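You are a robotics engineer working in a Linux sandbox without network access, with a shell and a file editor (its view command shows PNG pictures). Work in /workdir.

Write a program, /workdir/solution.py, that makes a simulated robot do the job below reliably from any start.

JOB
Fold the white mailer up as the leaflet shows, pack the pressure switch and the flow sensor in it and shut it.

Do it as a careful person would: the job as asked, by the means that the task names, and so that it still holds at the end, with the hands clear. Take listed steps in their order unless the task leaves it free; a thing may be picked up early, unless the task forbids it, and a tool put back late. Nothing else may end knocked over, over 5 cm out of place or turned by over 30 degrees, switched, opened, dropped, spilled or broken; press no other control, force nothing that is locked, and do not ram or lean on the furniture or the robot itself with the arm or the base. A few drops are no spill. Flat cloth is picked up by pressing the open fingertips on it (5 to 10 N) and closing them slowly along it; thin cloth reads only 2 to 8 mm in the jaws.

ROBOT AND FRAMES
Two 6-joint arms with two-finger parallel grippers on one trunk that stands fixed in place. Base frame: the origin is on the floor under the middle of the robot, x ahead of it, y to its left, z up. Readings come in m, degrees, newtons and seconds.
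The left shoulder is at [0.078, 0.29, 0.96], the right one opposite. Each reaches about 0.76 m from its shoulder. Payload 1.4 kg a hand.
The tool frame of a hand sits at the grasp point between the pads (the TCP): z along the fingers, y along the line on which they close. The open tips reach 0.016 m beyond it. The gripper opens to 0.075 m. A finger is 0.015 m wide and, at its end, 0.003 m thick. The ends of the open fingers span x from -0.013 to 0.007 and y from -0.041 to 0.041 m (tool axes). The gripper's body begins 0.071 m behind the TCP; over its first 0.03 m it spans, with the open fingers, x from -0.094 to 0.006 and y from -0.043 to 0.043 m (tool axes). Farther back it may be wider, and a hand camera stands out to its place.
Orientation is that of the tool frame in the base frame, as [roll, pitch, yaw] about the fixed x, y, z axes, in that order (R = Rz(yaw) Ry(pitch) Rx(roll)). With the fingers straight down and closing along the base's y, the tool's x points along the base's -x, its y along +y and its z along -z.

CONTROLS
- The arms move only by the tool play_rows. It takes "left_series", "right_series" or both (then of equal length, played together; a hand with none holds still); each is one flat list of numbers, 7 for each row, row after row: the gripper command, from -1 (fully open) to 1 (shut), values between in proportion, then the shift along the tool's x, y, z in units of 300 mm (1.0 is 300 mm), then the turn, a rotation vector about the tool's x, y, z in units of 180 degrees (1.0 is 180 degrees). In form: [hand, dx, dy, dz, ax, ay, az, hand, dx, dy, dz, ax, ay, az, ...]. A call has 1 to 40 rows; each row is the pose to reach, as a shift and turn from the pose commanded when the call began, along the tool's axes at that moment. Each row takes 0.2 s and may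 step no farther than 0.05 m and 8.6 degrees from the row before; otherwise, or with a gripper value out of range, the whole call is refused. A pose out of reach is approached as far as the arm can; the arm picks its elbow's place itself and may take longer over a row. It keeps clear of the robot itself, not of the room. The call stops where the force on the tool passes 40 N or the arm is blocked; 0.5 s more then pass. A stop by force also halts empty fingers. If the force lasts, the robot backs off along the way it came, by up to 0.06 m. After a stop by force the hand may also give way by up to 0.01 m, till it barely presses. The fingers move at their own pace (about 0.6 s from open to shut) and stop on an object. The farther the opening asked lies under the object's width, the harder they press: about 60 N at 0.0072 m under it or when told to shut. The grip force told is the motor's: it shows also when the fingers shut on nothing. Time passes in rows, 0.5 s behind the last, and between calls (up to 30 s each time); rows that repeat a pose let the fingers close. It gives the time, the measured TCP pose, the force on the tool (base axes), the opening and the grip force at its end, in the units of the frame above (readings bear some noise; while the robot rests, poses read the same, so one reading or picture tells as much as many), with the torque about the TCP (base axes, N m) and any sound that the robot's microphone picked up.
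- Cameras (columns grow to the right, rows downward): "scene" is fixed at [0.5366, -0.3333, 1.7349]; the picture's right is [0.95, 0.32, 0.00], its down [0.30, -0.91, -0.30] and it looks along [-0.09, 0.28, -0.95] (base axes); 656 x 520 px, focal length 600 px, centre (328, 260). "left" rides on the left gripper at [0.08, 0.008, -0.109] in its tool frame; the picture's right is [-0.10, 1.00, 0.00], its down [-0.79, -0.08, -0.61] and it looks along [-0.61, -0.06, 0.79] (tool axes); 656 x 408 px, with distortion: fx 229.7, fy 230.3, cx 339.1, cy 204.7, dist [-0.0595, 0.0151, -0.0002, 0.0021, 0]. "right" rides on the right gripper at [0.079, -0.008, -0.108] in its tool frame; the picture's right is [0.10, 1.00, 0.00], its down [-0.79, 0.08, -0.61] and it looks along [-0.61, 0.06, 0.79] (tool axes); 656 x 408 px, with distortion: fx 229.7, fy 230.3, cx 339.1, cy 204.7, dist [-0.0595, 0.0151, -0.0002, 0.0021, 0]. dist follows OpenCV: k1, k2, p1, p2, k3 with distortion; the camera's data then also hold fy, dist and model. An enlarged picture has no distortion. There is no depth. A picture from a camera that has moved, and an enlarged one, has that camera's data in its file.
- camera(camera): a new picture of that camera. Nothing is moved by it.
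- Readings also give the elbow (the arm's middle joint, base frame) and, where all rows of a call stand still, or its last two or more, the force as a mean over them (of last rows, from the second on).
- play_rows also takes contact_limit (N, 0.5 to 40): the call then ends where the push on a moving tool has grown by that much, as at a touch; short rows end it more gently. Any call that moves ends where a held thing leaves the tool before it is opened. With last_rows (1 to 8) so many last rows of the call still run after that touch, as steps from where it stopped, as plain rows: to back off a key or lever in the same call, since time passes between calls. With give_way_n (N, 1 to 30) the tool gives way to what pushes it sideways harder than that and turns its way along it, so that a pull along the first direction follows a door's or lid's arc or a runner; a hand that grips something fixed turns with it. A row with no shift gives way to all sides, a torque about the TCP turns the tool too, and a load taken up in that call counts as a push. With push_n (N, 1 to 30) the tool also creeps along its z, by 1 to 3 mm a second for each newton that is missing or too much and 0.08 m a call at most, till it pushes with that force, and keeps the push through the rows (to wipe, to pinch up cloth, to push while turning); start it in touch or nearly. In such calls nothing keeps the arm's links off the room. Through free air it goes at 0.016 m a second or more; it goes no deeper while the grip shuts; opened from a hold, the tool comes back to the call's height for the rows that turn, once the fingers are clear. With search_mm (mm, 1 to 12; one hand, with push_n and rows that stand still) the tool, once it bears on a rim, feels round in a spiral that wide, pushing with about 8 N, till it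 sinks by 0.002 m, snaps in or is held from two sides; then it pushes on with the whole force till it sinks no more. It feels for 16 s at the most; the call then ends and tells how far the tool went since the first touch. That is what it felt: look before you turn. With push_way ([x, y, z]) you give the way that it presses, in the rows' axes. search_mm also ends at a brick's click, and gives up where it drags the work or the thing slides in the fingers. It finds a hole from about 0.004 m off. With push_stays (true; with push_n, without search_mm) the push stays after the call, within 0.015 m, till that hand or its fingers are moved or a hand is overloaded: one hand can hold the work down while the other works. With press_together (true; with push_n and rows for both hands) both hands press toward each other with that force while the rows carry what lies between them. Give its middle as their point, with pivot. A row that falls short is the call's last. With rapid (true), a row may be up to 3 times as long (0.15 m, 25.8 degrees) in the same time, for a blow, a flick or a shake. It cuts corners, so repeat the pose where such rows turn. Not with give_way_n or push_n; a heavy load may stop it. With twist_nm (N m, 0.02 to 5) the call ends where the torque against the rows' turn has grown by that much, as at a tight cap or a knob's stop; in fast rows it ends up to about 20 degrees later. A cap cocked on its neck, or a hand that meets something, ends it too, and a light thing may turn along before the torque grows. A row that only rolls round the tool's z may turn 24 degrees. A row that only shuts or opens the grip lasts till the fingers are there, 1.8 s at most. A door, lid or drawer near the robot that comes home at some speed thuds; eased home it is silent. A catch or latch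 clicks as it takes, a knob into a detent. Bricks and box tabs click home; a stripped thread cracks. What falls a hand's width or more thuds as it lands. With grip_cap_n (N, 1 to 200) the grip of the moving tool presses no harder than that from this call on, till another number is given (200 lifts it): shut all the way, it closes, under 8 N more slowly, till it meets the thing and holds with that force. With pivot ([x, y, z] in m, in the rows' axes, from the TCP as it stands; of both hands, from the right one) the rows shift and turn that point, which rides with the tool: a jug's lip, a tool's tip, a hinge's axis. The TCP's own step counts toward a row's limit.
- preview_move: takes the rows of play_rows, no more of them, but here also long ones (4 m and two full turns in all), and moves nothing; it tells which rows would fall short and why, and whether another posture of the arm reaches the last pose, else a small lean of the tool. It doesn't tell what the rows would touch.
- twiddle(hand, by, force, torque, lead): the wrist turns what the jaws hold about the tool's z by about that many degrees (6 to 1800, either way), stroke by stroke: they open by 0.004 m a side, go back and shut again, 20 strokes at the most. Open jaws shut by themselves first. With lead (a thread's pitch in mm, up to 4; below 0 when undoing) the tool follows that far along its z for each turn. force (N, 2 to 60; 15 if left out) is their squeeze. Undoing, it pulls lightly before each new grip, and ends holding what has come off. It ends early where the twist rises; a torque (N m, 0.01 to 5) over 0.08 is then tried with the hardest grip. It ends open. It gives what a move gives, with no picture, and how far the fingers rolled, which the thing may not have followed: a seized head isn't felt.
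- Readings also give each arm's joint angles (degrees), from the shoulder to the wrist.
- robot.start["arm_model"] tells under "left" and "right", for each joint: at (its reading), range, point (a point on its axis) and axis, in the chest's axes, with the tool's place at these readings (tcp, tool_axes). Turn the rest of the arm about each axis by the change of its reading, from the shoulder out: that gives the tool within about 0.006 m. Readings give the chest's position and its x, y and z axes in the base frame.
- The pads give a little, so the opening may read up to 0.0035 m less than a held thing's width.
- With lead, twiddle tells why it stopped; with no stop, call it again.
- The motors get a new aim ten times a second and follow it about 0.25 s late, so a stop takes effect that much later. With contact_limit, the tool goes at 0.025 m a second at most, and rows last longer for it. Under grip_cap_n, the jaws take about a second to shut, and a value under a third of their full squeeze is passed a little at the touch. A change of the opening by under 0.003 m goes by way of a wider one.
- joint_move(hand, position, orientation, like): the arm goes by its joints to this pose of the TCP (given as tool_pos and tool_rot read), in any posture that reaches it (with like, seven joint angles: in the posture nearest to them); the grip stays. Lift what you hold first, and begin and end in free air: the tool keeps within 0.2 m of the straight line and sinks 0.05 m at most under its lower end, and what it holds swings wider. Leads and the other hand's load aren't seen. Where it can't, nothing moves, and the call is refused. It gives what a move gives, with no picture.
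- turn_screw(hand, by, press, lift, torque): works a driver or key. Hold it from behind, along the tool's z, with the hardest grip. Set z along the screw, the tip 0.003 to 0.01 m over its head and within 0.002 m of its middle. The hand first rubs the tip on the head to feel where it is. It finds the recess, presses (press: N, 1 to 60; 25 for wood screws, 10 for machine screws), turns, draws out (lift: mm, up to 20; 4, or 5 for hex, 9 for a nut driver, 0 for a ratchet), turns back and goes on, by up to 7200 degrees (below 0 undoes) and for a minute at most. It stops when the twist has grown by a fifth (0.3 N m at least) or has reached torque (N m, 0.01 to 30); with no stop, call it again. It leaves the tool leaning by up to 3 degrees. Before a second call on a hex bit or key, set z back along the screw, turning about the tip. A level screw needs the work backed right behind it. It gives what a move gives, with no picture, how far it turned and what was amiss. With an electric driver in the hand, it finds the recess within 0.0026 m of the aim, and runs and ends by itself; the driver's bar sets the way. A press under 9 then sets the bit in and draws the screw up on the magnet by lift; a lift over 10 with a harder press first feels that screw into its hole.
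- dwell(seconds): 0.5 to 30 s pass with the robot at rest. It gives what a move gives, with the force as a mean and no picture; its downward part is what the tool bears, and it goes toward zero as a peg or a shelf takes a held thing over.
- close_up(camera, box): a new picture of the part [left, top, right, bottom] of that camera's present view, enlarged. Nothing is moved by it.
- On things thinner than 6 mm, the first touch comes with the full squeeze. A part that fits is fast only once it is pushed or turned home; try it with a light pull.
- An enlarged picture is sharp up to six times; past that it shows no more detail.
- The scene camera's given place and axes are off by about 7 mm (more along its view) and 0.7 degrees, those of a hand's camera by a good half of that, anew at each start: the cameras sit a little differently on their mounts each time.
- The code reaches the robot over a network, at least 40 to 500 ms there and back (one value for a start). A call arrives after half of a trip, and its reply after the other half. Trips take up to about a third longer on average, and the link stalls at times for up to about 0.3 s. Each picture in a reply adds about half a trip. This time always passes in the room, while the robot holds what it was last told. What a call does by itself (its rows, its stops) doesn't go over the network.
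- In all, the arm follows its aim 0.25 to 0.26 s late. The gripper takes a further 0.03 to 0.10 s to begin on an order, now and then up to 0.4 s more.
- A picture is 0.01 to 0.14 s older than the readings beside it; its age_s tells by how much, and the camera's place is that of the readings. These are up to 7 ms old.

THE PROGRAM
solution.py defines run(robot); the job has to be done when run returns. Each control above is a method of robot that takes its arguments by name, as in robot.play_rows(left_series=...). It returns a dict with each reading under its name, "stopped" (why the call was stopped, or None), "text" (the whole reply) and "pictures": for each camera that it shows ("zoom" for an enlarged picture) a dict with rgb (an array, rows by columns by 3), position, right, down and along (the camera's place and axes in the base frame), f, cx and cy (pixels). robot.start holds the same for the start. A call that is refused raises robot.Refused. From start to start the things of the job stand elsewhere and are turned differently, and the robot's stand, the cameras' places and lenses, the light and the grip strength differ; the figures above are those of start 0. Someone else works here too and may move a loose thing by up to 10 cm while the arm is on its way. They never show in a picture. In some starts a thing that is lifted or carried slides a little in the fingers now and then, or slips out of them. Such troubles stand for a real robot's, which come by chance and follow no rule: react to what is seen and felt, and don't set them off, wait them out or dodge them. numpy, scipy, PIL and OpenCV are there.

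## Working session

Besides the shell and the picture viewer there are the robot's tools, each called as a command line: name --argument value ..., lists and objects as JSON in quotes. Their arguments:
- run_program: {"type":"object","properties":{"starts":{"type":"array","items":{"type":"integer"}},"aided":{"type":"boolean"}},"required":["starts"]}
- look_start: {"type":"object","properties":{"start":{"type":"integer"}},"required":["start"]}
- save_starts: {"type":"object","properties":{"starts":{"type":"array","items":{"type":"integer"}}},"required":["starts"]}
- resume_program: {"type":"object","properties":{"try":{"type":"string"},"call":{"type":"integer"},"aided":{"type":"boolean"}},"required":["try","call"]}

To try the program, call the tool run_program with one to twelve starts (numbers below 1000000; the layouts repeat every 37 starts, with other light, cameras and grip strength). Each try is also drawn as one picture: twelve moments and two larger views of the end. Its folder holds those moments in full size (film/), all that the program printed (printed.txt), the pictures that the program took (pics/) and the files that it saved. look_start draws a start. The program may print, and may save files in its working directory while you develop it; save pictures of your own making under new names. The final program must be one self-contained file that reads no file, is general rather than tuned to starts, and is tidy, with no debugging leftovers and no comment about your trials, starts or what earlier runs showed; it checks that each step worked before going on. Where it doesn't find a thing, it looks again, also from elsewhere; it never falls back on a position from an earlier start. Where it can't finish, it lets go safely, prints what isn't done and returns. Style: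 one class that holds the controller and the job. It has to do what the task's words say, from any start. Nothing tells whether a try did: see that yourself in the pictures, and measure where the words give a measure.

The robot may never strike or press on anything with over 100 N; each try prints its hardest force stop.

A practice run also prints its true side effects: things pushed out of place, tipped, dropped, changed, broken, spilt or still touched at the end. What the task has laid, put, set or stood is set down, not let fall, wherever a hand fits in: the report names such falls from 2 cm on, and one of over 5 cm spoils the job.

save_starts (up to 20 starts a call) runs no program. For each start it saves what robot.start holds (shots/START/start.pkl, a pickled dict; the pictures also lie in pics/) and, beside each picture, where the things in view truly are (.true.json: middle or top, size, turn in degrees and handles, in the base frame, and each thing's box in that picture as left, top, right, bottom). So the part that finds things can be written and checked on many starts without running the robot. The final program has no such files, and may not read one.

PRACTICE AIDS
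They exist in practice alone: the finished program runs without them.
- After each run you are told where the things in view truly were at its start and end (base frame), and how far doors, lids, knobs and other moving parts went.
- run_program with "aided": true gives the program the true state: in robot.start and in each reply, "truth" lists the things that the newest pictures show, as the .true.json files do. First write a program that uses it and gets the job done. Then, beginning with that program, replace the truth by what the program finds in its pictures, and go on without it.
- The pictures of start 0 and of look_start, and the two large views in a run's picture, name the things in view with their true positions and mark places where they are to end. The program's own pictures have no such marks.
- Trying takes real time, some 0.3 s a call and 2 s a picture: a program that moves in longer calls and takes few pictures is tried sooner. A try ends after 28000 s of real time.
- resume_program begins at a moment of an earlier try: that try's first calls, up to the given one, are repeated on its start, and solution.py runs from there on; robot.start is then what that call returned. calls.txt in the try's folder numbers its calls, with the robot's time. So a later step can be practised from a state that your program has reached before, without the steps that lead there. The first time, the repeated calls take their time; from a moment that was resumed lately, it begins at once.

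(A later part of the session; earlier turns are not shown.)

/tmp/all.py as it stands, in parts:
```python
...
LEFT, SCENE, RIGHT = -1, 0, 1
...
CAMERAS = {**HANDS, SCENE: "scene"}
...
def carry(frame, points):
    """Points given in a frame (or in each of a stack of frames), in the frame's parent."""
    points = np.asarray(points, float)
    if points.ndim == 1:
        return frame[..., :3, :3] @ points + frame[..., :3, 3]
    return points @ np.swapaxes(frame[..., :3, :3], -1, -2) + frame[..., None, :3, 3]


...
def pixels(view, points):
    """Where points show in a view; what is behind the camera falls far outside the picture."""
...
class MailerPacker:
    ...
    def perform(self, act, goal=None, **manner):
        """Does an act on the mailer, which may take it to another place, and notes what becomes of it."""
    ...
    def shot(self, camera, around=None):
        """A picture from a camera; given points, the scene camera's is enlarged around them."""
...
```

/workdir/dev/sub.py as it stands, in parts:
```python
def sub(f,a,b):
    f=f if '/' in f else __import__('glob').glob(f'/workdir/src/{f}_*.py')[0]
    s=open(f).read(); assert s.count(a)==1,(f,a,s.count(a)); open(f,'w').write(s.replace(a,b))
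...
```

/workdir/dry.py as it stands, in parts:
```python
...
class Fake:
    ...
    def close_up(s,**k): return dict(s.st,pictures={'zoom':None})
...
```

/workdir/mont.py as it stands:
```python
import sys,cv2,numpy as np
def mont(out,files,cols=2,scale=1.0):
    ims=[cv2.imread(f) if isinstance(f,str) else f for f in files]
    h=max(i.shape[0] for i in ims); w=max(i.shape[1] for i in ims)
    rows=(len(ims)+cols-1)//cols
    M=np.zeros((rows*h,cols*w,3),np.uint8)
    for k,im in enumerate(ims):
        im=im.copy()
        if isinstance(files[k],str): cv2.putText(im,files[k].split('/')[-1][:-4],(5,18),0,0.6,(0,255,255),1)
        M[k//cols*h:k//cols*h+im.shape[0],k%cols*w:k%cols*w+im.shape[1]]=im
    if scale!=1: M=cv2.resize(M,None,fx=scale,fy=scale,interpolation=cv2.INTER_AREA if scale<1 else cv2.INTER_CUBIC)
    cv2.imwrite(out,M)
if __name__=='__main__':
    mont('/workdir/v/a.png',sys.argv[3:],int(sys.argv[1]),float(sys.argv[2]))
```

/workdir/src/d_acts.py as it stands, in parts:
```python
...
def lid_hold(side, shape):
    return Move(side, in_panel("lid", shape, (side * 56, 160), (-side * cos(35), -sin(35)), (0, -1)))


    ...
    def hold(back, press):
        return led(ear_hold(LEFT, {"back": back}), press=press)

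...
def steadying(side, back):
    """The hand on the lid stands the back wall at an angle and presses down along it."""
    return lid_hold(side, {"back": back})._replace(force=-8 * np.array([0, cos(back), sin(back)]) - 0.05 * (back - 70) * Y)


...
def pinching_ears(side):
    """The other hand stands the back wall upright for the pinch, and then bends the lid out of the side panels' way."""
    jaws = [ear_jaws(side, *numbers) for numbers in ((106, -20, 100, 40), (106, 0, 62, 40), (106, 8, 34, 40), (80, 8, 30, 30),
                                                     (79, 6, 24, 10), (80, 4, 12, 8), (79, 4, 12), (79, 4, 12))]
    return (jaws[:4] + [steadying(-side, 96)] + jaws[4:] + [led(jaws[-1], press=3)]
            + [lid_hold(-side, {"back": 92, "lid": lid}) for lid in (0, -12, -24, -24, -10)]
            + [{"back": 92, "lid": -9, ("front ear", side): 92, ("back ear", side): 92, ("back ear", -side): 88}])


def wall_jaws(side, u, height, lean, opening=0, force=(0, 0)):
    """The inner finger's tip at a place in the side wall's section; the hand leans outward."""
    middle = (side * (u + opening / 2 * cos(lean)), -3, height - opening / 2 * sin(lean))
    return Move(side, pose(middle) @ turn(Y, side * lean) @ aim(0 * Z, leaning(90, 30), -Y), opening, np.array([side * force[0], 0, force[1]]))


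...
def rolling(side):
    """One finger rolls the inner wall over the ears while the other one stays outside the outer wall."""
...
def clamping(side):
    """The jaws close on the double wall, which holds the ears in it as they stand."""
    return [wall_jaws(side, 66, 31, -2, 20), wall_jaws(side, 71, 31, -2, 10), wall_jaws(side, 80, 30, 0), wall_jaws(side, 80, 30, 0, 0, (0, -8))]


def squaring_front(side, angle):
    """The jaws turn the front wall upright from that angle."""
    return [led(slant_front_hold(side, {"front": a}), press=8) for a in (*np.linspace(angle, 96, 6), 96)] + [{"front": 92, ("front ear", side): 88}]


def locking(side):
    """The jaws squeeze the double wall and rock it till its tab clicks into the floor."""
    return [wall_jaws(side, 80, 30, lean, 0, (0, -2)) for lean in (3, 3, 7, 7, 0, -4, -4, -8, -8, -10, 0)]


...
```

```bash
cd /workdir && cat o.sh && cat build.py && cat dev/sub.py && ls dev && cat x.py && sh o.sh 080 | tail -50
```

```text
for r in "$@"; do for f in /workdir/runs/${r}*/out.txt; do echo "#" $(basename $(dirname $f)); grep -v "  cal" $f; done; done
"""build.py final | build.py LAST SNAGS [STEP run...] | build.py snippet.py run:call..."""
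import sys,glob,pickle,base64,zlib
src=''.join(open(f).read() for f in sorted(glob.glob('/workdir/src/*.py'))); a=sys.argv[1:]; S=[]; snip=''
def marks(r): return [(d.split('/')[-1],pickle.load(open(d+'/marks.pkl','rb'))) for d in sorted(glob.glob(f'/workdir/runs/{r}' if '_' in r else f'/workdir/runs/{r}_*'))]
if a[0].endswith('.py'):
    snip=open(a[0]).read(); compile(snip,'snip','exec')
    for r,c in (x.split(':') for x in a[1:]): S.append(pickle.loads(marks(r)[0][1]['c'+c]))
    a=[0,0]
if a[0]!='final':
    for r in a[3:]:
        for d,M in marks(r):
            if int(a[2]) in M: S.append(pickle.loads(M[int(a[2])])); print(d,'call',S[-1][2]['n'],end='; ')
    src+=open('/workdir/dev/wrap.py').read()+f"SNIP={snip!r}\nLAST={a[0]}\nSNAGS={a[1]}\nSTATES={base64.b64encode(zlib.compress(pickle.dumps(S)))!r}\n"
compile(src,'solution.py','exec'); open('/workdir/solution.py','w').write(src)
def sub(f,a,b):
    f=f if '/' in f else __import__('glob').glob(f'/workdir/src/{f}_*.py')[0]
    s=open(f).read(); assert s.count(a)==1,(f,a,s.count(a)); open(f,'w').write(s.replace(a,b))
def redef(f,name,text):
    """replace a def (function or method) by new text"""
    import re
    f=__import__('glob').glob(f'/workdir/src/{f}_*.py')[0]; s=open(f).read()
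    m=re.search(r'^( *)def '+name+r'\(.*\n(?:\n*\1 .*\n)*',s,re.M); assert m,name
    open(f,'w').write(s[:m.start()]+text.lstrip('\n')+(s[m.end():] if text else s[m.end():].lstrip('\n')))
dry.py
layouts.py
sub.py
tools.py
wrap.py
S=RIGHT
p.perform([led(p.hold(-S),press=3)]*3,grip=3)
c=clamping(S)
p.perform(c[:2],grip=10);p.perform(c[2:],grip=10)
lock=locking(S)
for k in list(range(0,11,2))*2:
    p.perform(lock[k:k+2])
    if p.clicks: break
# 080_start3
159 steady: R(56 63 109)+1-1+0 o1.9 F11 box(0, -3, 1, 0) back=81 front?
162 approach: box(2, 1, 1, 0) feL=74 beL=78 front? LOOK 0.83/696 topL~5(14) inL~5(1) topR~5 inR~5(1)
163 square_up: L(-79 4 12)-2+5+4 o1.9 F5 R(56 57 109)-1+4+3 o2.2 F5 box(-1, 5, 1, 1) back=92 lid=-9 beR=88 feL=92 beL=92
164 square_up: L(-79 4 12)-0+4+4 o2.6 F5 box(-1, 5, 1, 0)
165 leave: R(117 63 152)+1+1-2 o32.2 F2 box(0, 5, 1, 0) lid=-7
168 approach: box(2, 2, 0, 0) LOOK 0.87/822 topL~5(14) inL~5(1) topR~5(13) inR~5(1)
169 square_up: R(42 -49 30)+1-1+0 o2.6 F15 box(0, 0, 1, 0) front=93 feR=88
170 square_up: L(-77 1 12)-2+1+0 o2.2 F4
171 square_up: R(77 -48 96)+1+0-2 o31.7 F1
173 square_up: box(1, 0, 0, 0) LOOK 0.69/340 front~97(93) back~109(93) beL~95(90) topL~5(14) inL~5(1) topR~5(13) inR~5(1)
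   station 500,52,-82 1.6 from 367,-30,-104
175 bring: L(-76 2 12)-0-0+1 o2.2 F2 box(6, -6, -1, 0) feL=90
176 lock_side: L(-76 2 12)+0-2-1 o2.2 F6
179 approach: box(-1, -3, 0, 0) LOOK 0.91/715 topL~5(14) inL~5(1) topR~5(13) inR~5(1)
180 lock_side: R(86 -3 91)-1-2-2 o0.0 F2 wingR=-3 outR=84 topR=17 inR=4 back?
181 lock_side: R(69 -3 55)-3+1+2 o49.0 F3 box(-3, -2, 0, 0) wingR=-5 outR=88 topR=41 inR=40 back?
182 lock_side: R(73 -3 29)-4+6+4 o26.2 F5 box(-4, -2, 0, 0) beR=90 wingR=-1 outR=90 topR=38 inR=110 feR=90 back?
183 lock_side: R(80 -3 30)-4+4+0 o13.2 F6 box(-3, -2, 0, 0) topR=42 inR=128 back?
184 lock_side: R(80 -3 30)+0+5+2 o9.6 F8 box(-1, -2, 0, 0) topR=48 back?
185 lock_side: R(80 -3 30)-4+4+4 o9.1 F10 box(-2, -2, 0, 1) topR=57 inR=122 back?
186 lock_side: R(80 -3 30)-1+4+1 o8.2 F6 box(-2, -2, 0, 0) back?
187 lock_side: R(80 -33 90)-1+1+0 o30.0 F4 box(-1, -3, -1, 0) outR=50 topR=29 inR=72 feR=88
189 lock_side: box(1, -1, 0, 0) beR=88 LOOK 0.77/378 topL~5(14) inL~5(1) outR~95(50) topR~89(29) inR~90(72)
192 approach: box(1, -2, 0, 0) LOOK 0.76/372 topL~5(14) inL~5(1) outR~97(50) topR~90(29) inR~90(72)
193 take: R(80 6 30)-2+10+10 o0.0 F4 box(-3, 8, 6, 0) beL=89 outR=18 topR=43 inR=110
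193 <module>: L(-81 4 12)-3-0-0 o2.2 F8 R(80 6 30)-2+10+10 o0.0 F4 SNAG the jaws missed the card
== end t=425 cpu=8
```

```bash
cd /workdir && cat > /tmp/e.py <<'E'
exec(open('dev/sub.py').read())
sub('d','[steadying(-side, 96)]','[steadying(-side, 92)]')
sub('d','lid_hold(-side, {"back": 92, "lid": lid})','lid_hold(-side, {"back": 89, "lid": lid})')
sub('d','[{"back": 92, "lid": -9, ("front ear", side): 92, ("back ear", side): 92,','[{"back": 89, "lid": -9, ("front ear", side): 92, ("back ear", side): 92,')
sub('d','(*np.linspace(angle, 96, 6), 96)] + [{"front": 92,','(*np.linspace(angle, 89.5, 6), 89.5)] + [{"front": 89,')
E
python3 /tmp/e.py && cat dev/wrap.py && echo 'p.first_side()' > x.py && python3 build.py x.py 071:158
```

```text
# ---- development wrapper
import pickle,base64,zlib,sys,time,traceback
def run(robot):
    out=open('out.txt','w'); say=lambda *a:print(*a,file=out,flush=True)
    TRUE={'front':'front wall','back':'back wall','lid':'lid','tuck':'tuck flap'}
    for s,n in HANDS.items(): TRUE.update({('front ear',s):n+' front ear',('back ear',s):n+' back ear',('outer',s):n+' outer wall',('top',s):n+' wall top',('inner',s):n+' inner wall',('wing',s):n+' lid wing'})
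    short=lambda k:k if isinstance(k,str) else {'front ear':'fe','back ear':'be','outer':'out','inner':'in'}.get(k[0],k[0])+'LR'[k[1]>0]
    D=dict(n=0,ang={},said={},W=None,box=None,items={}); marks={}; looks=[]; states=pickle.loads(zlib.decompress(base64.b64decode(STATES)))
    class Spy:
        Refused=robot.Refused; start=robot.start
        def __getattr__(s,name):
            def call(**k):
                r=getattr(robot,name)(**k); D['n']+=1; th={t['name']:t for t in r.get('truth') or []}
                D['ang'].update({k:th['white mailer '+n]['now'] for k,n in TRUE.items() if 'white mailer '+n in th})
                if th: D['fresh']={k for k,n in TRUE.items() if 'white mailer '+n in th}
                if 'white mailer' in th: D['box']=th['white mailer']
                D['items'].update({k:th[k] for k in ITEMS if k in th})
                for k in r:
                    if 'reach' in k or 'heard' in k or (k=='stopped' and r[k]): say('   !',D['n'],k[:12],str(r[k])[:60])
                return r
            return call
    p=MailerPacker(Spy()); first=0
    if states:
        key=lambda r:np.r_[r['left_tool_pos'],r['right_tool_pos'],r['time_s']/100]
        first,st,D,scene=min(states,key=lambda s:norm(key(s[1]['reading'])-key(robot.start))); st.pop('reading')
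        p.__dict__.update(st); p.moves={k:Move(*v) for k,v in p.moves.items()}; p.things={k:Block(*v) for k,v in p.things.items()}
        Spy.start={'pictures':{'scene':dict(scene,rgb=np.zeros((520,656,3),'u1'))}}
    def truebox():
        m=D['box']
        if m is None: return None
        B=lying(m['centre'][0]*1e3,m['centre'][1]*1e3,m['yaw'])
        if D['W'] is None: D['W']=p.frame@inv(B)
        return D['W']@B
    def status(sides=()):
        t=''; B=truebox(); f=sys._getframe(2)
        while f.f_code.co_name in('perform','begin','look','travel','park','<listcomp>','w'): f=f.f_back
        for s in sides:
            e=carry(inv(p.frame),p.hand(s)[:3,3]); c=carry(inv(p.frame),p.moves[s].hand[:3,3]); t+=' %s(%.0f %.0f %.0f)%+.0f%+.0f%+.0f o%.1f F%.0f'%('LR'[s>0],*c,*(e-c),p.opening(s),norm(p.reading[HANDS[s]+'_ft_force']))
        if B is not None:
            E=inv(p.frame)@B; k=(round(E[0,3]),round(E[1,3]),round(yaw_of(E)),round(D['box']['tilt']))
            if k!=D.get('k'): t+=' box%s'%(k,)
            D['k']=k
        for k,v in D['ang'].items():
            if abs(v-D['said'].get(k,0))>=2: t+=f' {short(k)}={v:.0f}'; D['said'][k]=v
        t+=''.join(f' {k}?' for k in ('front','back') if k not in D.get('fresh',[k]))
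        return f"{D['n']} {f.f_code.co_name}:"+t
    def spy(name,after):
        real=getattr(p,name)
        def w(*a,**k):
            r=real(*a,**k); after(r,*a,**k); mark(None); return r
        setattr(p,name,w)
    spy('perform',lambda r,act,*a,**k:say(status(sorted({m.side for b in act if not isinstance(b,(dict,float)) for m in moves_of(b)}))))
    spy('station',lambda r,*a,**k:say('   station %.0f,%.0f,%.0f %.1f from %.0f,%.0f,%.0f'%(*r[0],r[1],*p.place)))
    spy('calibrate',lambda r,shots:len(r)%4==1 and say('   cal',r.round(1),*[p.faults[s][[3,4,5,14]].round(1) for s in HANDS]))
    real=p.make_out; realfit=fit; last={}
    def spyfit(*a):
        last['s']=realfit(*a); last['n']=last.get('n',0)+1; return last['s']
    globals()['fit']=spyfit
    def w(views,doubt,unsure):
        L=dict(n=D['n'],views=[(cv2.imencode('.png',v.rgb)[1],)+tuple(v)[2:] for v in views],before=dict(p.shape),doubt=doubt,unsure=unsure); looks.append(L); last['n']=0
        try: return real(views,doubt,unsure)
        finally:
            B=truebox(); L['after']=dict(p.shape)
            if B is not None: L['true']=dict(D['ang'],x=B[0,3],y=B[1,3],yaw=yaw_of(B))
            t=status()
            if 'slide' not in t or last['n']>2: say(t,'LOOK %.2f/%.0f%s'%(last['s'].agreement,last['s'].count,'*'*(last['n']>2)),*[f"{short(k)}~{p.shape.get(k,0):.0f}"+(f"({D['ang'][k]:.0f})" if k in D.get('fresh',()) else '') for k in NAMES if abs(p.shape.get(k,0)-D['ang'].get(k,L['before'].get(k,0)))>3.5])
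    spy('look',lambda *a,**k:0)
    p.make_out=w; p.say=say; p.D=D
    steps=p.steps()
    def mark(i):
        st={k:v for k,v in p.__dict__.items() if not callable(v) and k not in('robot','D')}
        st.update(reading={k:v for k,v in p.reading.items() if k not in('pictures','truth')},moves={k:tuple(v) for k,v in p.moves.items()},things={k:tuple(v) for k,v in p.things.items()})
        b=pickle.dumps((i or 0,st,D,{k:v for k,v in Spy.start['pictures']['scene'].items() if k!='rgb'}))
        if i is None: marks[f"c{D['n']}"]=b
        else: marks.setdefault(i,b)
    snags=[]
    def wrapped(i,words,step):
        def w():
            mark(i); say(f"== {i} {words} t={p.reading['time_s']:.0f} cpu={time.process_time():.0f}")
            try: step()
            except Snag as e:
                say(status(HANDS),'SNAG',str(e)[:70],[f.name for f in traceback.extract_tb(e.__traceback__) if f.name not in('w','require')]); snags.append(e)
                if len(snags)>SNAGS: raise SystemExit
                raise
            mark(i+1)
        return words,w
    p.steps=lambda:[wrapped(i,*s) for i,s in enumerate(steps)][first:LAST+1]
    try: exec(SNIP,{**globals(),'p':p,'say':say}) if SNIP else p.do_job()
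    except Snag as e: say(status(HANDS),'SNAG',e)
    except SystemExit: pass
    except Exception: say(traceback.format_exc()[-500:])
    finally: say(f"== end t={p.reading['time_s']:.0f} cpu={time.process_time():.0f}"); pickle.dump(marks,open('marks.pkl','wb')); pickle.dump(looks,open('looks.pkl','wb'))
```

resume_program --try "071" --call 158 --aided true

```text
refused: try: one of 070_start3, 071_start3, 072_start3, 073_start3, 074_start3, 075_start3, 076_start3, 077_start3, 078_start3, 079_start3, 080_start3, 081_start3
```

```bash
cd /workdir && ls runs | tail -3; sh o.sh 082
```

```text
079_start3
080_start3
081_start3
# 082*grep: /workdir/runs/082*/out.txt: No such file or directory
```

resume_program --try "071_start3" --call 158 --aided true

```text
start 3: the program ran to its end; ended at 421 s after 31 calls; force stops 0; side effects: mailer left front ear is still touched; mailer left back ear is still touched; picture: runs/082_start3/film.png
truly, at the start (base frame, m): white mailer middle [0.473, -0.019, 0.741], turned 45.0 degrees; pressure switch middle [0.598, -0.169, 0.754], turned 173.0 degrees; white mailer inside top [0.47, -0.017, 0.743], turned 45.0 degrees; flow sensor middle [0.579, -0.257, 0.754], turned 163.0 degrees; mailer leaflet middle [0.592, 0.355, 0.873], turned -39.0 degrees; white mailer right lid wing middle [0.426, 0.156, 0.741], turned to 0.0 degrees (shut 90.0, open 0.0); white mailer tuck flap middle [0.31, 0.142, 0.741], turned to -0.0 degrees (shut 90.0, open 0.0); white mailer lid middle [0.362, 0.091, 0.741], turned to -0.0 degrees (shut 90.0, open 0.0); white mailer right back ear middle [0.49, 0.108, 0.741], turned to 0.0 degrees (shut 90.0, open 0.0)
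truly, at the end (base frame, m): white mailer middle [0.513, 0.061, 0.742], turned -83.0 degrees; pressure switch middle [0.598, -0.169, 0.754], turned 173.0 degrees; flow sensor middle [0.579, -0.257, 0.754], turned 163.0 degrees; white mailer left outer wall middle [0.5, 0.163, 0.762], turned to 46.3 degrees (shut 90.0, open 0.0); white mailer left front ear middle [0.473, 0.137, 0.768], turned to 90.3 degrees (shut 90.0, open 0.0); white mailer left back ear middle [0.531, 0.144, 0.767], turned to 90.1 degrees (shut 90.0, open 0.0); white mailer left wall top middle [0.498, 0.184, 0.784], turned to 14.4 degrees (shut 90.0, open 0.0); white mailer right inner wall middle [0.524, -0.034, 0.802], turned to 68.4 degrees (shut 90.0, open 0.0); white mailer right front ear middle [0.492, -0.024, 0.768], turned to 84.6 degrees (shut 90.0, open 0.0); white mailer right wall top middle [0.527, -0.057, 0.787], turned to 35.1 degrees (shut 90.0, open 0.0); white mailer left inner wall middle [0.496, 0.198, 0.811], turned to 1.3 degrees (shut 90.0, open 0.0); white mailer right outer wall middle [0.525, -0.039, 0.763], turned to 49.2 degrees (shut 90.0, open 0.0); white mailer right lid wing middle [0.578, -0.023, 0.847], turned to -1.4 degrees (shut 90.0, open 0.0); white mailer front wall middle [0.461, 0.055, 0.769], turned to 88.3 degrees (shut 90.0, open 0.0); white mailer back wall middle [0.563, 0.067, 0.769], turned to 91.6 degrees (shut 90.0, open 0.0); white mailer right back ear middle [0.55, -0.016, 0.767], turned to 87.4 degrees (shut 90.0, open 0.0)
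truly, parts that move: white mailer right lid wing turns from 90 (shut) to 0 (open) degrees: 0 at the start, -2.5 to 0.4 on the way, -1.4 at the end; white mailer tuck flap turns from 90 (shut) to 0 (open) degrees: -0 at the start, -0 to 0.3 on the way, 0.3 at the end; white mailer lid turns from 90 (shut) to 0 (open) degrees: -0 at the start, -9.3 to 2.2 on the way, -6 at the end; white mailer right back ear turns from 90 (shut) to 0 (open) degrees: 0 at the start, 0 to 89.9 on the way, 87.4 at the end; white mailer left inner wall turns from 90 (shut) to 0 (open) degrees: 1.4 at the start, 1.3 to 1.4 on the way, 1.3 at the end; white mailer left wall top turns from 90 (shut) to 0 (open) degrees: 14.5 at the start, 14.4 to 14.5 on the way, 14.4 at the end; white mailer back wall turns from 90 (shut) to 0 (open) degrees: 76.8 at the start, 76.8 to 92.1 on the way, 91.6 at the end; white mailer right inner wall turns from 90 (shut) to 0 (open) degrees: 1.3 at the start, 1.3 to 120.4 on the way, 68.4 at the end
```

```bash
cd /workdir && sh o.sh 082
```

```text
# 082_start3
159 steady: R(56 63 109)+1-1+0 o1.9 F11 box(0, -3, 1, 0) back=81 front?
162 approach: box(1, 2, 1, 0) feL=74 beL=78 front? LOOK 0.83/692 outL~51(48) topL~5(14) inL~5(1) topR~5 inR~5(1)
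163 square_up: L(-79 4 12)-2+5+4 o1.9 F5 R(56 63 109)-1+4+3 o2.2 F4 box(-1, 5, 0, 1) back=89 lid=-8 beR=84 feL=93 beL=92
164 square_up: L(-79 4 12)-1+4+4 o2.6 F4 box(-1, 5, 0, 0)
165 leave: R(117 71 151)+1-0-2 o32.2 F1 lid=-6
168 approach: box(1, 2, 0, 0) LOOK 0.86/821 topL~5(14) inL~5(1) topR~5(13) inR~5(1)
169 square_up: R(42 -52 30)+1-0+0 o2.4 F12 box(0, 0, 2, 0) back=92 beR=87 feL=90 front=89 outR=40 feR=83
170 square_up: L(-77 1 12)-3-0-1 o2.2 F3
171 square_up: R(77 -53 96)+0-0-2 o32.4 F1
173 square_up: box(0, 1, 1, 0) LOOK 0.85/597 front~94(89) feL~96(91) beL~97(91) outL~50(46) topL~5(14) inL~5(1) topR~5(13) inR~5(1)
   station 510,64,-82 1.7 from 365,-31,-105
175 bring: L(-76 2 12)+1-1+0 o2.2 F3 box(7, -5, -1, 0) beL=90
176 lock_side: L(-76 2 12)+1-3-2 o2.2 F5
179 approach: box(0, -3, 0, 0) LOOK 0.92/723 feL~96(90) beL~95(90) topL~5(14) inL~5(1) topR~5(13) inR~5(1)
180 lock_side: R(86 -3 91)-0-2-2 o0.0 F2 outR=85 feR=89 back?
181 lock_side: R(69 -3 55)-3-1+2 o49.2 F4 box(-1, -3, 0, 0) beR=90 wingR=-2 outR=90 topR=58 inR=20 back?
182 lock_side: R(73 -3 29)-3+5+4 o25.2 F2 box(-2, -2, 1, 0) topR=65 inR=86 back?
183 lock_side: R(80 -3 30)-1+4+1 o9.1 F8 box(-2, -2, 0, 0) inR=116 back?
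184 lock_side: R(80 -3 30)+1+5+3 o9.4 F10 box(0, -2, 0, 1) topR=59 inR=120 back?
185 lock_side: R(80 -3 30)-6+4+4 o9.1 F11 box(-3, 0, 0, 1) topR=64 inR=116 back?
186 lock_side: R(80 -3 30)-2+5+3 o8.2 F7 box(-3, -1, 0, 0) topR=59 inR=120 back?
187 lock_side: R(80 -33 90)-0+1-0 o30.0 F4 box(-2, -2, 0, 0) outR=49 topR=35 inR=68 feR=85
189 lock_side: box(1, 0, 1, 0) beR=87 LOOK 0.72/426 feL~96(90) beL~97(90) topL~5(14) inL~5(1) topR~90(35) inR~89(68)
189 <module>: L(-80 4 12)-0-2-2 o2.2 F6 R(84 -31 90)-0+1-0 o30.0 F4 SNAG the side wall did not lock
== end t=420 cpu=8
```

```bash
cd /workdir && grep -l -i "click" runs/*/out.txt | head -30; for f in $(grep -l -i "click" runs/*/out.txt | head -30); do echo "# $f"; grep -i -B14 -m1 "click" $f | cut -c1-170; done | tail -110
```

```text
runs/049_start14/out.txt
runs/052_start14/out.txt
# runs/049_start14/out.txt
140 look: box[1 -4 1] -85 0 | inner_r=68
141 shut: R c[80 -3 23] t[75.3 -2. 26.9] F[0.6 3.1 -6.7] o17 | inner_r=81 lid=7 outer_r=90 top_r=84
51.8
142 look: |
143 rock6: R c[80 -3 23] t[81.6 -0.8 26.7] F[-2.8 2.6 -8.1] o10 | inner_r=110 top_r=70
144 rock12: R c[80 -3 23] t[80.7 -0.3 27.2] F[-4. 3.7 -9.5] o13 box[2 -4 2] -84 0 | inner_r=112 top_r=62
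145 rock6: R c[80 -3 23] t[82. -0.1 26.6] F[-2.6 2.1 -7.4] o10 | back=87 inner_r=108 top_r=72
146 rock0: R c[80 -3 23] t[81. -0.7 26.5] F[-0.8 1.4 -6. ] o9 | inner_r=104 top_r=77
147 rock-6: R c[80 -3 23] t[78.7 -1.4 26.5] F[0.8 2.3 -5.4] o10 box[1 -4 2] -84 0 | inner_r=100 lid=6 top_r=81 heard:click
# runs/052_start14/out.txt
181 regrip: R c[80 14 30] t[80.3 12. 28. ] F[0.5 -0.1 -6.9] o9 box[0 4 2] -85 0 | back=85 inner_l=52 top_l=96
182 close: L c[-76 -3 31] t[-72.9 -1.9 33. ] F[-1. 1. -2.8] o17 box[2 5 1] -85 0 | bear_l=93 fear_l=96 inner_l=77 top_l=86
183 rock3: L c[-80 -3 30] t[-79. -0.9 33. ] F[1.2 2. -8.7] o9 | bear_l=89 fear_l=90 inner_l=108 top_l=70
184 rock7: L c[-80 -3 30] t[-79.4 -1. 32.9] F[2.3 2.2 -9.4] o10 box[2 5 2] -85 0 | inner_l=111 top_l=68
185 rock10: L c[-80 -3 30] t[-79.2 -1. 33.4] F[2.9 3.1 -11.4] o12 | inner_l=112 top_l=63
186 rock14: L c[-80 -3 30] t[-78.6 -1. 33.6] F[3.3 3.3 -11.5] o14 | inner_l=116 top_l=55
187 rock0: L c[-80 -3 30] t[-78.9 -1. 33.1] F[0.4 1.5 -8.2] o8 box[2 5 1] -85 0 | inner_l=106 top_l=74
188 rock-4: L c[-80 -3 30] t[-77.5 -1.8 32.8] F[-0.6 2.2 -7.7] o9 box[2 5 2] -85 0 | inner_l=104 top_l=76
189 rock-8: L c[-80 -3 30] t[-76.8 -1.7 32.7] F[-1.6 2.3 -7. ] o10 box[3 5 2] -85 0 | inner_l=100 top_l=81 heard:click
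```

```bash
cd /workdir && grep -n "PANELS" -A28 src/a_geo.py | sed -n 1,75p; grep -B22 -m1 "^181" runs/052_start14/out.txt | cut -c1-150
```

```text
257:PANELS = cut_panels()
258:NAMES = list(PANELS)
259-PLACE = ("x", "y", "yaw", "z", "tip", "roll")
260-
261-
262-def folded(name, shape):
263-    """The motion that takes a panel from the flat blank to where the creases' angles put it."""
264:    panel = PANELS[name]
265-    if panel.parent is None:
266-        return np.eye(4)
267-    return folded(panel.parent, shape) @ turn(panel.axis, shape.get(name, 0), panel.hinge)
268-
269-
270-def floor_frame(shape):
271-    x, y, yaw, z, tip, roll = (shape.get(key, 0) for key in PLACE)
272:    return pose(z * Z) @ lying(x, y, yaw) @ turn(X, tip, PANELS["back"].hinge) @ turn(Y, roll)
273-
274-
275-def panel_frames(shape):
276-    frames = {"floor": floor_frame(shape)}
277-    for name in NAMES[1:]:
278:        parent, hinge, axis, _ = PANELS[name]
279-        frames[name] = frames[parent] @ turn(axis, shape[name], hinge) if shape.get(name) else frames[parent]
280-    return np.array(list(frames.values()))
281-
282-
283-def on_panels(frames, panels, points, is_point=1):
284-    """Points (or directions) of the flat blank, each moved with the panel of that number."""
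285-    return np.einsum("nij,nj->ni", frames[panels, :3, :3], points) + is_point * frames[panels, :3, 3]
286-
287-
288-def panel_chart():
289-    chart = np.full((2400, 2400), -1, np.int16)
290:    for number, panel in enumerate(PANELS.values()):
291-        cv2.fillPoly(chart, [np.round(panel.outline[:, 1::-1] * 4 + 1200).astype(np.int32)], number)
292-    return chart
293-
294-
295-PANEL_CHART = panel_chart()
296-
297-
298-def panel_at(points):
299-    """The number of the panel at points of the flat blank, or -1."""
300-    cells = np.clip(points[..., :2] * 4 + 1200.5, 0, 2399).astype(int)
301-    return PANEL_CHART[cells[..., 0], cells[..., 1]]
302-
303-
304-def rim_samples(step=5.0):
305-    """Points along all cuts and creases: place, outward direction, panel, and the panel beyond the crease or -1."""
306-    samples = []
307:    for number, panel in enumerate(PANELS.values()):
308-        for a, b in zip(panel.outline, np.roll(panel.outline, -1, 0)):
309-            count, outward = int(round(norm(b - a) / step)), np.cross(unit(b - a), Z)
310-            for point in a + np.outer(np.arange(count) + 0.5, b - a) / count:
311-                beyond = panel_at(point + 0.6 * outward)
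312-                if beyond < number:
313-                    samples.append((point, outward, number, beyond))
314-    return [np.array(column) for column in zip(*samples)]
315-
316-
317-RIM, RIM_OUTWARD, RIM_PANEL, RIM_BEYOND = rim_samples()
318-SHEET = np.array([p for p in itertools.product(np.arange(-196, 200, 8.), np.arange(-104, 254, 8.), [CARD / 2])
319-                  if panel_at(np.array(p)) >= 0])
320-
321-
322-def card_points(shape):
323-    """Points all over the mailer."""
324-    return on_panels(panel_frames(shape), np.r_[RIM_PANEL, panel_at(SHEET)], np.vstack([RIM, SHEET]))
181 regrip: R c[80 14 30] t[80.3 12. 28. ] F[0.5 -0.1 -6.9] o9 box[0 4 2] -85 0 | back=85 inner_l=52 top_l=96
```

```bash
cd /workdir && cat > x.py <<'E'
pts=carry(p.frame,np.array([(80,-60,0),(80,60,60),(40,60,0),(40,-60,60.)]))
for c in (SCENE,LEFT,RIGHT):
    v=p.shot(c,pts if c==SCENE else None).view
    cv2.imwrite(f'my{c+1}.png',v.rgb[...,::-1])
    if c!=SCENE:
        at=pixels(v,pts); m=(at.min(0)+at.max(0))/2; h=max(np.ptp(at,axis=0)*(1,1.6))/2*np.array([1,0.62]); b=np.r_[np.maximum(m-h,0),np.minimum(m+h,(655,407))]
        try: cv2.imwrite(f'myz{c+1}.png',p.robot.close_up(camera=CAMERAS[c],box=b.astype(int).tolist())['pictures']['zoom']['rgb'][...,::-1])
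        except Exception as e: say(e)
E
python3 build.py x.py 082:182
```

```text
(no output)
```

resume_program --try "082_start3" --call 182 --aided true

```text
start 3: the program ran to its end; ended at 412 s after 5 calls; force stops 0; side effects: mailer left front ear is still touched; mailer left back ear is still touched; mailer right side is still touched; mailer right inner is still touched; picture: runs/083_start3/film.png
truly, at the start (base frame, m): white mailer middle [0.473, -0.019, 0.741], turned 45.0 degrees; pressure switch middle [0.598, -0.169, 0.754], turned 173.0 degrees; white mailer inside top [0.47, -0.017, 0.743], turned 45.0 degrees; flow sensor middle [0.579, -0.257, 0.754], turned 163.0 degrees; mailer leaflet middle [0.592, 0.355, 0.873], turned -39.0 degrees; white mailer right lid wing middle [0.426, 0.156, 0.741], turned to 0.0 degrees (shut 90.0, open 0.0); white mailer tuck flap middle [0.31, 0.142, 0.741], turned to -0.0 degrees (shut 90.0, open 0.0); white mailer lid middle [0.362, 0.091, 0.741], turned to -0.0 degrees (shut 90.0, open 0.0); white mailer right back ear middle [0.49, 0.108, 0.741], turned to 0.0 degrees (shut 90.0, open 0.0)
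truly, at the end (base frame, m): white mailer middle [0.513, 0.061, 0.741], turned -82.0 degrees; pressure switch middle [0.598, -0.169, 0.754], turned 173.0 degrees; flow sensor middle [0.579, -0.257, 0.754], turned 163.0 degrees; white mailer right inner wall middle [0.521, -0.002, 0.777], turned to 83.9 degrees (shut 90.0, open 0.0); white mailer right wall top middle [0.523, -0.018, 0.798], turned to 64.2 degrees (shut 90.0, open 0.0); white mailer right outer wall middle [0.524, -0.022, 0.769], turned to 90.1 degrees (shut 90.0, open 0.0); white mailer left outer wall middle [0.499, 0.162, 0.762], turned to 46.5 degrees (shut 90.0, open 0.0); white mailer left front ear middle [0.473, 0.136, 0.768], turned to 90.1 degrees (shut 90.0, open 0.0); white mailer right front ear middle [0.494, -0.022, 0.768], turned to 89.6 degrees (shut 90.0, open 0.0); white mailer left back ear middle [0.53, 0.144, 0.767], turned to 90.2 degrees (shut 90.0, open 0.0); white mailer left wall top middle [0.497, 0.183, 0.785], turned to 14.4 degrees (shut 90.0, open 0.0); white mailer left inner wall middle [0.495, 0.197, 0.811], turned to 1.4 degrees (shut 90.0, open 0.0); white mailer right lid wing middle [0.579, -0.023, 0.847], turned to -1.4 degrees (shut 90.0, open 0.0); white mailer front wall middle [0.461, 0.054, 0.769], turned to 88.3 degrees (shut 90.0, open 0.0); white mailer back wall middle [0.563, 0.067, 0.769], turned to 91.6 degrees (shut 90.0, open 0.0); white mailer left lid wing middle [0.555, 0.159, 0.847], turned to 0.0 degrees (shut 90.0, open 0.0)
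truly, parts that move: white mailer right lid wing turns from 90 (shut) to 0 (open) degrees: 0 at the start, -2.5 to 0.4 on the way, -1.4 at the end; white mailer tuck flap turns from 90 (shut) to 0 (open) degrees: -0 at the start, -0 to 0.3 on the way, 0.3 at the end; white mailer lid turns from 90 (shut) to 0 (open) degrees: -0 at the start, -9.3 to 2.2 on the way, -6 at the end; white mailer right back ear turns from 90 (shut) to 0 (open) degrees: 0 at the start, 0 to 89.9 on the way, 89.6 at the end; white mailer left inner wall turns from 90 (shut) to 0 (open) degrees: 1.4 at the start, 1.4 to 1.4 on the way, 1.4 at the end; white mailer left wall top turns from 90 (shut) to 0 (open) degrees: 14.5 at the start, 14.4 to 14.5 on the way, 14.4 at the end; white mailer back wall turns from 90 (shut) to 0 (open) degrees: 76.8 at the start, 76.8 to 92.1 on the way, 91.6 at the end; white mailer right inner wall turns from 90 (shut) to 0 (open) degrees: 1.3 at the start, 1.3 to 86 on the way, 83.9 at the end
```

```bash
cd /workdir && sh o.sh 083; ls runs/083*/; python3 mont.py 2 1 runs/083*/my1.png runs/083*/myz*.png runs/083*/my2.png
```

```text
# 083_start3
== end t=410 cpu=1
calls.txt
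film
film.png
looks.pkl
marks.pkl
my0.png
my1.png
my2.png
myz0.png
myz2.png
out.txt
pics
printed.txt
solution.py
```

View /workdir/v/a.png

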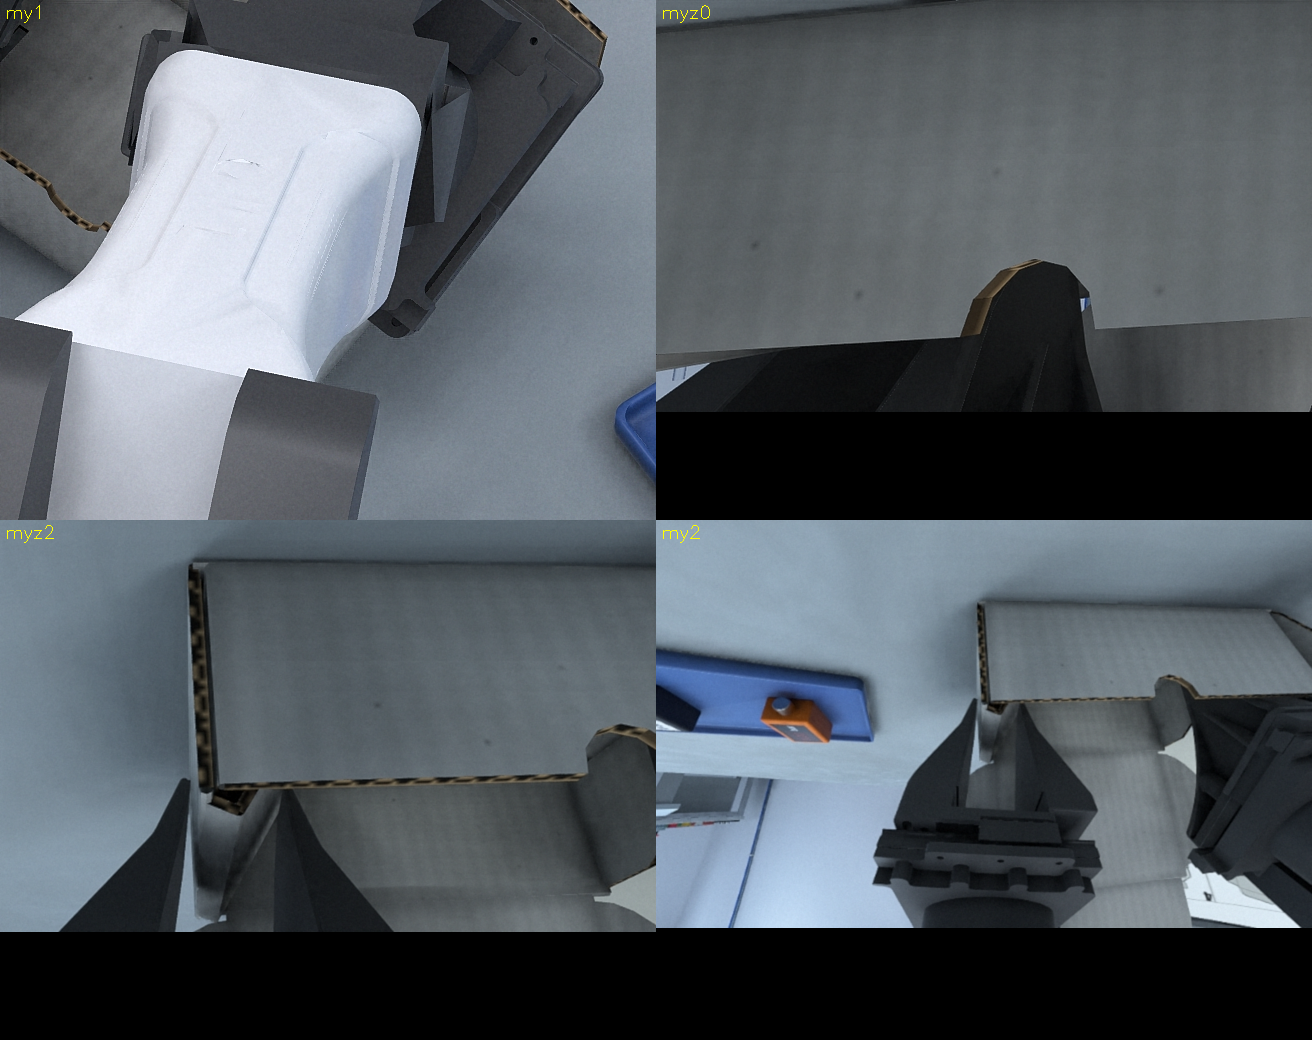

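```bash
cd /workdir && cat > x.py <<'E'
S=RIGHT
r=rolling(S)
p.perform(r[5:7])
p.perform([p.hold(-S)._replace(opening=10,force=0*Z)]*3)
p.perform(r[7:])
c=clamping(S)
p.perform(c[:2],grip=10);p.perform(c[2:],grip=10)
lock=locking(S)
for k in list(range(0,11,2))*2:
    p.perform(lock[k:k+2])
    if p.clicks: break
E
python3 build.py x.py 080:181
```

```text
(no output)
```

resume_program --try "080_start3" --call 181 --aided true

```text
start 3: the program ran to its end; ended at 430 s after 17 calls; force stops 0; side effects: mailer is still touched; mailer left front ear is still touched; mailer right side is still touched; mailer right inner is still touched; picture: runs/084_start3/film.png
truly, at the start (base frame, m): white mailer middle [0.473, -0.019, 0.741], turned 45.0 degrees; pressure switch middle [0.598, -0.169, 0.754], turned 173.0 degrees; white mailer inside top [0.47, -0.017, 0.743], turned 45.0 degrees; flow sensor middle [0.579, -0.257, 0.754], turned 163.0 degrees; mailer leaflet middle [0.592, 0.355, 0.873], turned -39.0 degrees; white mailer right lid wing middle [0.426, 0.156, 0.741], turned to 0.0 degrees (shut 90.0, open 0.0); white mailer tuck flap middle [0.31, 0.142, 0.741], turned to -0.0 degrees (shut 90.0, open 0.0); white mailer lid middle [0.362, 0.091, 0.741], turned to -0.0 degrees (shut 90.0, open 0.0); white mailer right back ear middle [0.49, 0.108, 0.741], turned to 0.0 degrees (shut 90.0, open 0.0)
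truly, at the end (base frame, m): white mailer middle [0.507, 0.055, 0.744], turned -84.0 degrees; pressure switch middle [0.598, -0.169, 0.754], turned 173.0 degrees; white mailer inside top [0.511, 0.055, 0.745], turned -84.0 degrees; flow sensor middle [0.579, -0.257, 0.754], turned 163.0 degrees; white mailer right inner wall middle [0.515, -0.023, 0.774], turned to 123.4 degrees (shut 90.0, open 0.0); white mailer right wall top middle [0.515, -0.026, 0.799], turned to 55.6 degrees (shut 90.0, open 0.0); white mailer right outer wall middle [0.516, -0.029, 0.769], turned to 90.5 degrees (shut 90.0, open 0.0); white mailer left front ear middle [0.464, 0.129, 0.776], turned to 92.6 degrees (shut 90.0, open 0.0); white mailer left outer wall middle [0.496, 0.158, 0.764], turned to 39.0 degrees (shut 90.0, open 0.0); white mailer right front ear middle [0.481, -0.029, 0.771], turned to 89.9 degrees (shut 90.0, open 0.0); white mailer right back ear middle [0.552, -0.022, 0.773], turned to 89.9 degrees (shut 90.0, open 0.0); white mailer left back ear middle [0.535, 0.142, 0.777], turned to 78.3 degrees (shut 90.0, open 0.0); white mailer left wall top middle [0.494, 0.181, 0.784], turned to 14.2 degrees (shut 90.0, open 0.0); white mailer left inner wall middle [0.492, 0.198, 0.809], turned to 1.3 degrees (shut 90.0, open 0.0); white mailer front wall middle [0.451, 0.048, 0.77], turned to 79.0 degrees (shut 90.0, open 0.0); white mailer back wall middle [0.565, 0.06, 0.77], turned to 75.3 degrees (shut 90.0, open 0.0)
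truly, parts that move: white mailer right lid wing turns from 90 (shut) to 0 (open) degrees: 0 at the start, -4.8 to 0.4 on the way, -2.9 at the end; white mailer tuck flap turns from 90 (shut) to 0 (open) degrees: -0 at the start, -0 to 0.3 on the way, 0.3 at the end; white mailer lid turns from 90 (shut) to 0 (open) degrees: -0 at the start, -9.8 to 2.2 on the way, -6.4 at the end; white mailer right back ear turns from 90 (shut) to 0 (open) degrees: 0 at the start, 0 to 90 on the way, 89.9 at the end; white mailer left inner wall turns from 90 (shut) to 0 (open) degrees: 1.4 at the start, 1.3 to 1.4 on the way, 1.3 at the end; white mailer left wall top turns from 90 (shut) to 0 (open) degrees: 14.5 at the start, 14.2 to 14.5 on the way, 14.2 at the end; white mailer back wall turns from 90 (shut) to 0 (open) degrees: 76.8 at the start, 71.1 to 92.8 on the way, 75.3 at the end; white mailer right inner wall turns from 90 (shut) to 0 (open) degrees: 1.3 at the start, 1.3 to 124.6 on the way, 123.4 at the end
```

```bash
cd /workdir && sh o.sh 084
```

```text
# 084_start3
182 <module>: R(68 -3 44)-5+3+6 o45.4 F6 topR=30 inR=71 back?
183 <module>: L(-83 3 12)-1-1+0 o10.1 F2 box(-5, -3, 0, 0) back=72 beL=90 outL=39 front=79 outR=85 topR=39
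184 <module>: R(73 -3 29)-5+4+4 o27.6 F6 box(-6, -3, 1, 0) front=77 outR=89 topR=36 inR=112
185 <module>: R(76 -3 31)-7+5+3 o24.2 F2 box(-5, -2, 1, 0) inR=115
186 <module>: R(80 -3 30)-9+4+2 o23.8 F10
187 <module>: R(80 -3 30)-4+5+3 o13.0 F3 box(-3, -1, 1, 0) beR=90 topR=44 inR=124 feR=90
188 <module>: R(80 -3 30)-3+5+3 o12.5 F6 box(-3, -1, 0, 1)
189 <module>: R(80 -3 30)-5+3+3 o9.1 F7 box(-3, -1, 0, 0) topR=52
190 <module>: R(80 -3 30)-10+4+4 o8.6 F10 box(-9, 1, 0, 1) feL=98 beL=79 topR=55
191 <module>: R(80 -3 30)-12+5+6 o8.9 F11 box(-10, 2, 1, 2) feL=101
192 <module>: R(80 -3 30)-6+5+3 o8.4 F7 box(-8, 2, -1, 1) feL=95
193 <module>: R(80 -3 30)-4+5+3 o8.6 F6 box(-6, 3, -1, 2) back=74
194 <module>: R(80 -3 30)-0+6+3 o9.4 F7 box(-3, 4, -2, 3) topR=53
195 <module>: R(80 -3 30)-6+6+4 o7.9 F5 box(-5, 4, -1, 1) topR=56
196 <module>: R(80 -3 30)-9+7+7 o8.4 F10 box(-6, 5, 0, 2)
197 <module>: R(80 -3 30)-11+8+7 o8.9 F13 box(-8, 6, 0, 2) feL=100
198 <module>: R(80 -3 30)-5+7+3 o8.2 F5 box(-7, 4, -1, 2) feL=93
== end t=430 cpu=1
```

```bash
cd /workdir && cat > x.py <<'E'
S=RIGHT
p.perform(rolling(S)[5:])
for k in range(3):
    p.perform([wall_jaws(S,70,38,-2,14)],grip=8)
    p.perform([wall_jaws(S,80,38,-2,0)]*3,grip=8+2*k)
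    for h,f in ((34,10),(26,18),(18,22),(14,24)):
        p.perform([wall_jaws(S,80,h,-3,0,(0,-f))],grip=8+2*k)
    if p.clicks: break
    p.perform([wall_jaws(S,70,22,-2,14)]*2,grip=8)
E
python3 build.py x.py 080:181
```

```text
(no output)
```

resume_program --try "080_start3" --call 181 --aided true

```text
start 3: the program ran to its end; ended at 437 s after 22 calls; force stops 0; side effects: mailer left front ear is still touched; mailer left back ear is still touched; mailer right side is still touched; mailer right inner is still touched; picture: runs/085_start3/film.png
truly, at the start (base frame, m): white mailer middle [0.473, -0.019, 0.741], turned 45.0 degrees; pressure switch middle [0.598, -0.169, 0.754], turned 173.0 degrees; white mailer inside top [0.47, -0.017, 0.743], turned 45.0 degrees; flow sensor middle [0.579, -0.257, 0.754], turned 163.0 degrees; mailer leaflet middle [0.592, 0.355, 0.873], turned -39.0 degrees; white mailer right lid wing middle [0.426, 0.156, 0.741], turned to 0.0 degrees (shut 90.0, open 0.0); white mailer tuck flap middle [0.31, 0.142, 0.741], turned to -0.0 degrees (shut 90.0, open 0.0); white mailer lid middle [0.362, 0.091, 0.741], turned to -0.0 degrees (shut 90.0, open 0.0); white mailer right back ear middle [0.49, 0.108, 0.741], turned to 0.0 degrees (shut 90.0, open 0.0)
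truly, at the end (base frame, m): white mailer middle [0.502, 0.048, 0.742], turned -83.0 degrees; pressure switch middle [0.598, -0.169, 0.754], turned 173.0 degrees; flow sensor middle [0.579, -0.257, 0.754], turned 163.0 degrees; white mailer right front ear middle [0.484, -0.035, 0.768], turned to 89.7 degrees (shut 90.0, open 0.0); white mailer right outer wall middle [0.513, -0.034, 0.77], turned to 90.2 degrees (shut 90.0, open 0.0); white mailer right inner wall middle [0.512, -0.026, 0.775], turned to 120.1 degrees (shut 90.0, open 0.0); white mailer left outer wall middle [0.489, 0.15, 0.761], turned to 46.4 degrees (shut 90.0, open 0.0); white mailer left front ear middle [0.464, 0.124, 0.767], turned to 90.0 degrees (shut 90.0, open 0.0); white mailer left back ear middle [0.52, 0.131, 0.767], turned to 90.0 degrees (shut 90.0, open 0.0); white mailer right wall top middle [0.512, -0.031, 0.8], turned to 53.4 degrees (shut 90.0, open 0.0); white mailer right back ear middle [0.541, -0.028, 0.768], turned to 89.7 degrees (shut 90.0, open 0.0); white mailer left wall top middle [0.487, 0.17, 0.784], turned to 14.3 degrees (shut 90.0, open 0.0); white mailer left inner wall middle [0.485, 0.184, 0.81], turned to 1.3 degrees (shut 90.0, open 0.0); white mailer front wall middle [0.452, 0.042, 0.769], turned to 91.6 degrees (shut 90.0, open 0.0); white mailer back wall middle [0.553, 0.055, 0.77], turned to 91.6 degrees (shut 90.0, open 0.0); white mailer left lid wing middle [0.545, 0.147, 0.847], turned to 0.0 degrees (shut 90.0, open 0.0)
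truly, parts that move: white mailer right lid wing turns from 90 (shut) to 0 (open) degrees: 0 at the start, -4.8 to 0 on the way, -1.4 at the end; white mailer tuck flap turns from 90 (shut) to 0 (open) degrees: -0 at the start, -0 to -0 on the way, -0 at the end; white mailer lid turns from 90 (shut) to 0 (open) degrees: -0 at the start, -0 to -0 on the way, -0 at the end; white mailer right back ear turns from 90 (shut) to 0 (open) degrees: 0 at the start, 0 to 90.3 on the way, 89.7 at the end; white mailer right wall top turns from 90 (shut) to 0 (open) degrees: 40.7 at the start, 36.9 to 60.2 on the way, 53.4 at the end; white mailer left outer wall turns from 90 (shut) to 0 (open) degrees: 46.4 at the start, 46.4 to 46.4 on the way, 46.4 at the end; white mailer left front ear turns from 90 (shut) to 0 (open) degrees: 90.4 at the start, 89.9 to 91.1 on the way, 90 at the end; white mailer right inner wall turns from 90 (shut) to 0 (open) degrees: 39.8 at the start, 39.8 to 128.9 on the way, 120.1 at the end
```

```bash
cd /workdir && sh o.sh 085
```

```text
# 085_start3
182 <module>: R(73 -3 29)-4+6+5 o26.4 F4 box(-4, -2, 0, 0) beR=90 wingR=-1 outR=90 topR=39 inR=110 feR=90 back?
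183 <module>: R(77 -3 38)-4+4-0 o16.8 F1 box(-3, -2, 0, 0) inR=125 back?
184 <module>: R(80 -3 38)-3+4-0 o13.2 F3 inR=129 back?
185 <module>: R(80 -3 34)-5+1+0 o12.7 F12 topR=41 back?
186 <module>: R(80 -3 26)-4-2-3 o12.7 F14 topR=46 inR=126 back?
187 <module>: R(80 -3 18)-2-7-12 o12.5 F8 topR=51
188 <module>: R(80 -3 14)-3-9-11 o12.2 F17 inR=123
189 <module>: R(77 -3 22)-1-4-4 o14.4 F6
190 <module>: R(77 -3 38)-1-3-6 o14.4 F3 box(-2, -2, 0, 1) topR=44 inR=126 back?
191 <module>: R(80 -3 38)-2-3-5 o12.2 F6 box(-2, -1, 0, 1) topR=47 back?
192 <module>: R(80 -3 34)-1-6-7 o12.0 F4 box(-2, -2, 0, 0) topR=50 back?
193 <module>: R(80 -3 26)-1-10-10 o11.0 F9 topR=54 inR=123
194 <module>: R(80 -3 18)+1-15-14 o10.1 F11 box(-1, -2, 0, 0) topR=57
195 <module>: R(80 -3 14)+0-16-11 o10.1 F20 inR=121
196 <module>: R(77 -3 22)+1-6-6 o14.2 F3 topR=53
197 <module>: R(77 -3 38)+1-3-6 o14.2 F3 box(-1, -1, 0, 1) topR=47 inR=124
198 <module>: R(80 -3 38)-0-3-6 o10.6 F4 topR=51 back?
199 <module>: R(80 -3 34)-1-7-7 o10.1 F2 box(-1, -2, 0, 0) topR=54 back?
200 <module>: R(80 -3 26)+0-9-6 o9.1 F17 topR=59 inR=121
201 <module>: R(80 -3 18)+0-10-6 o9.6 F21
202 <module>: R(80 -3 14)+1-12-9 o9.6 F21
203 <module>: R(77 -3 22)+1-5-4 o14.4 F2 topR=53
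== end t=437 cpu=1
```

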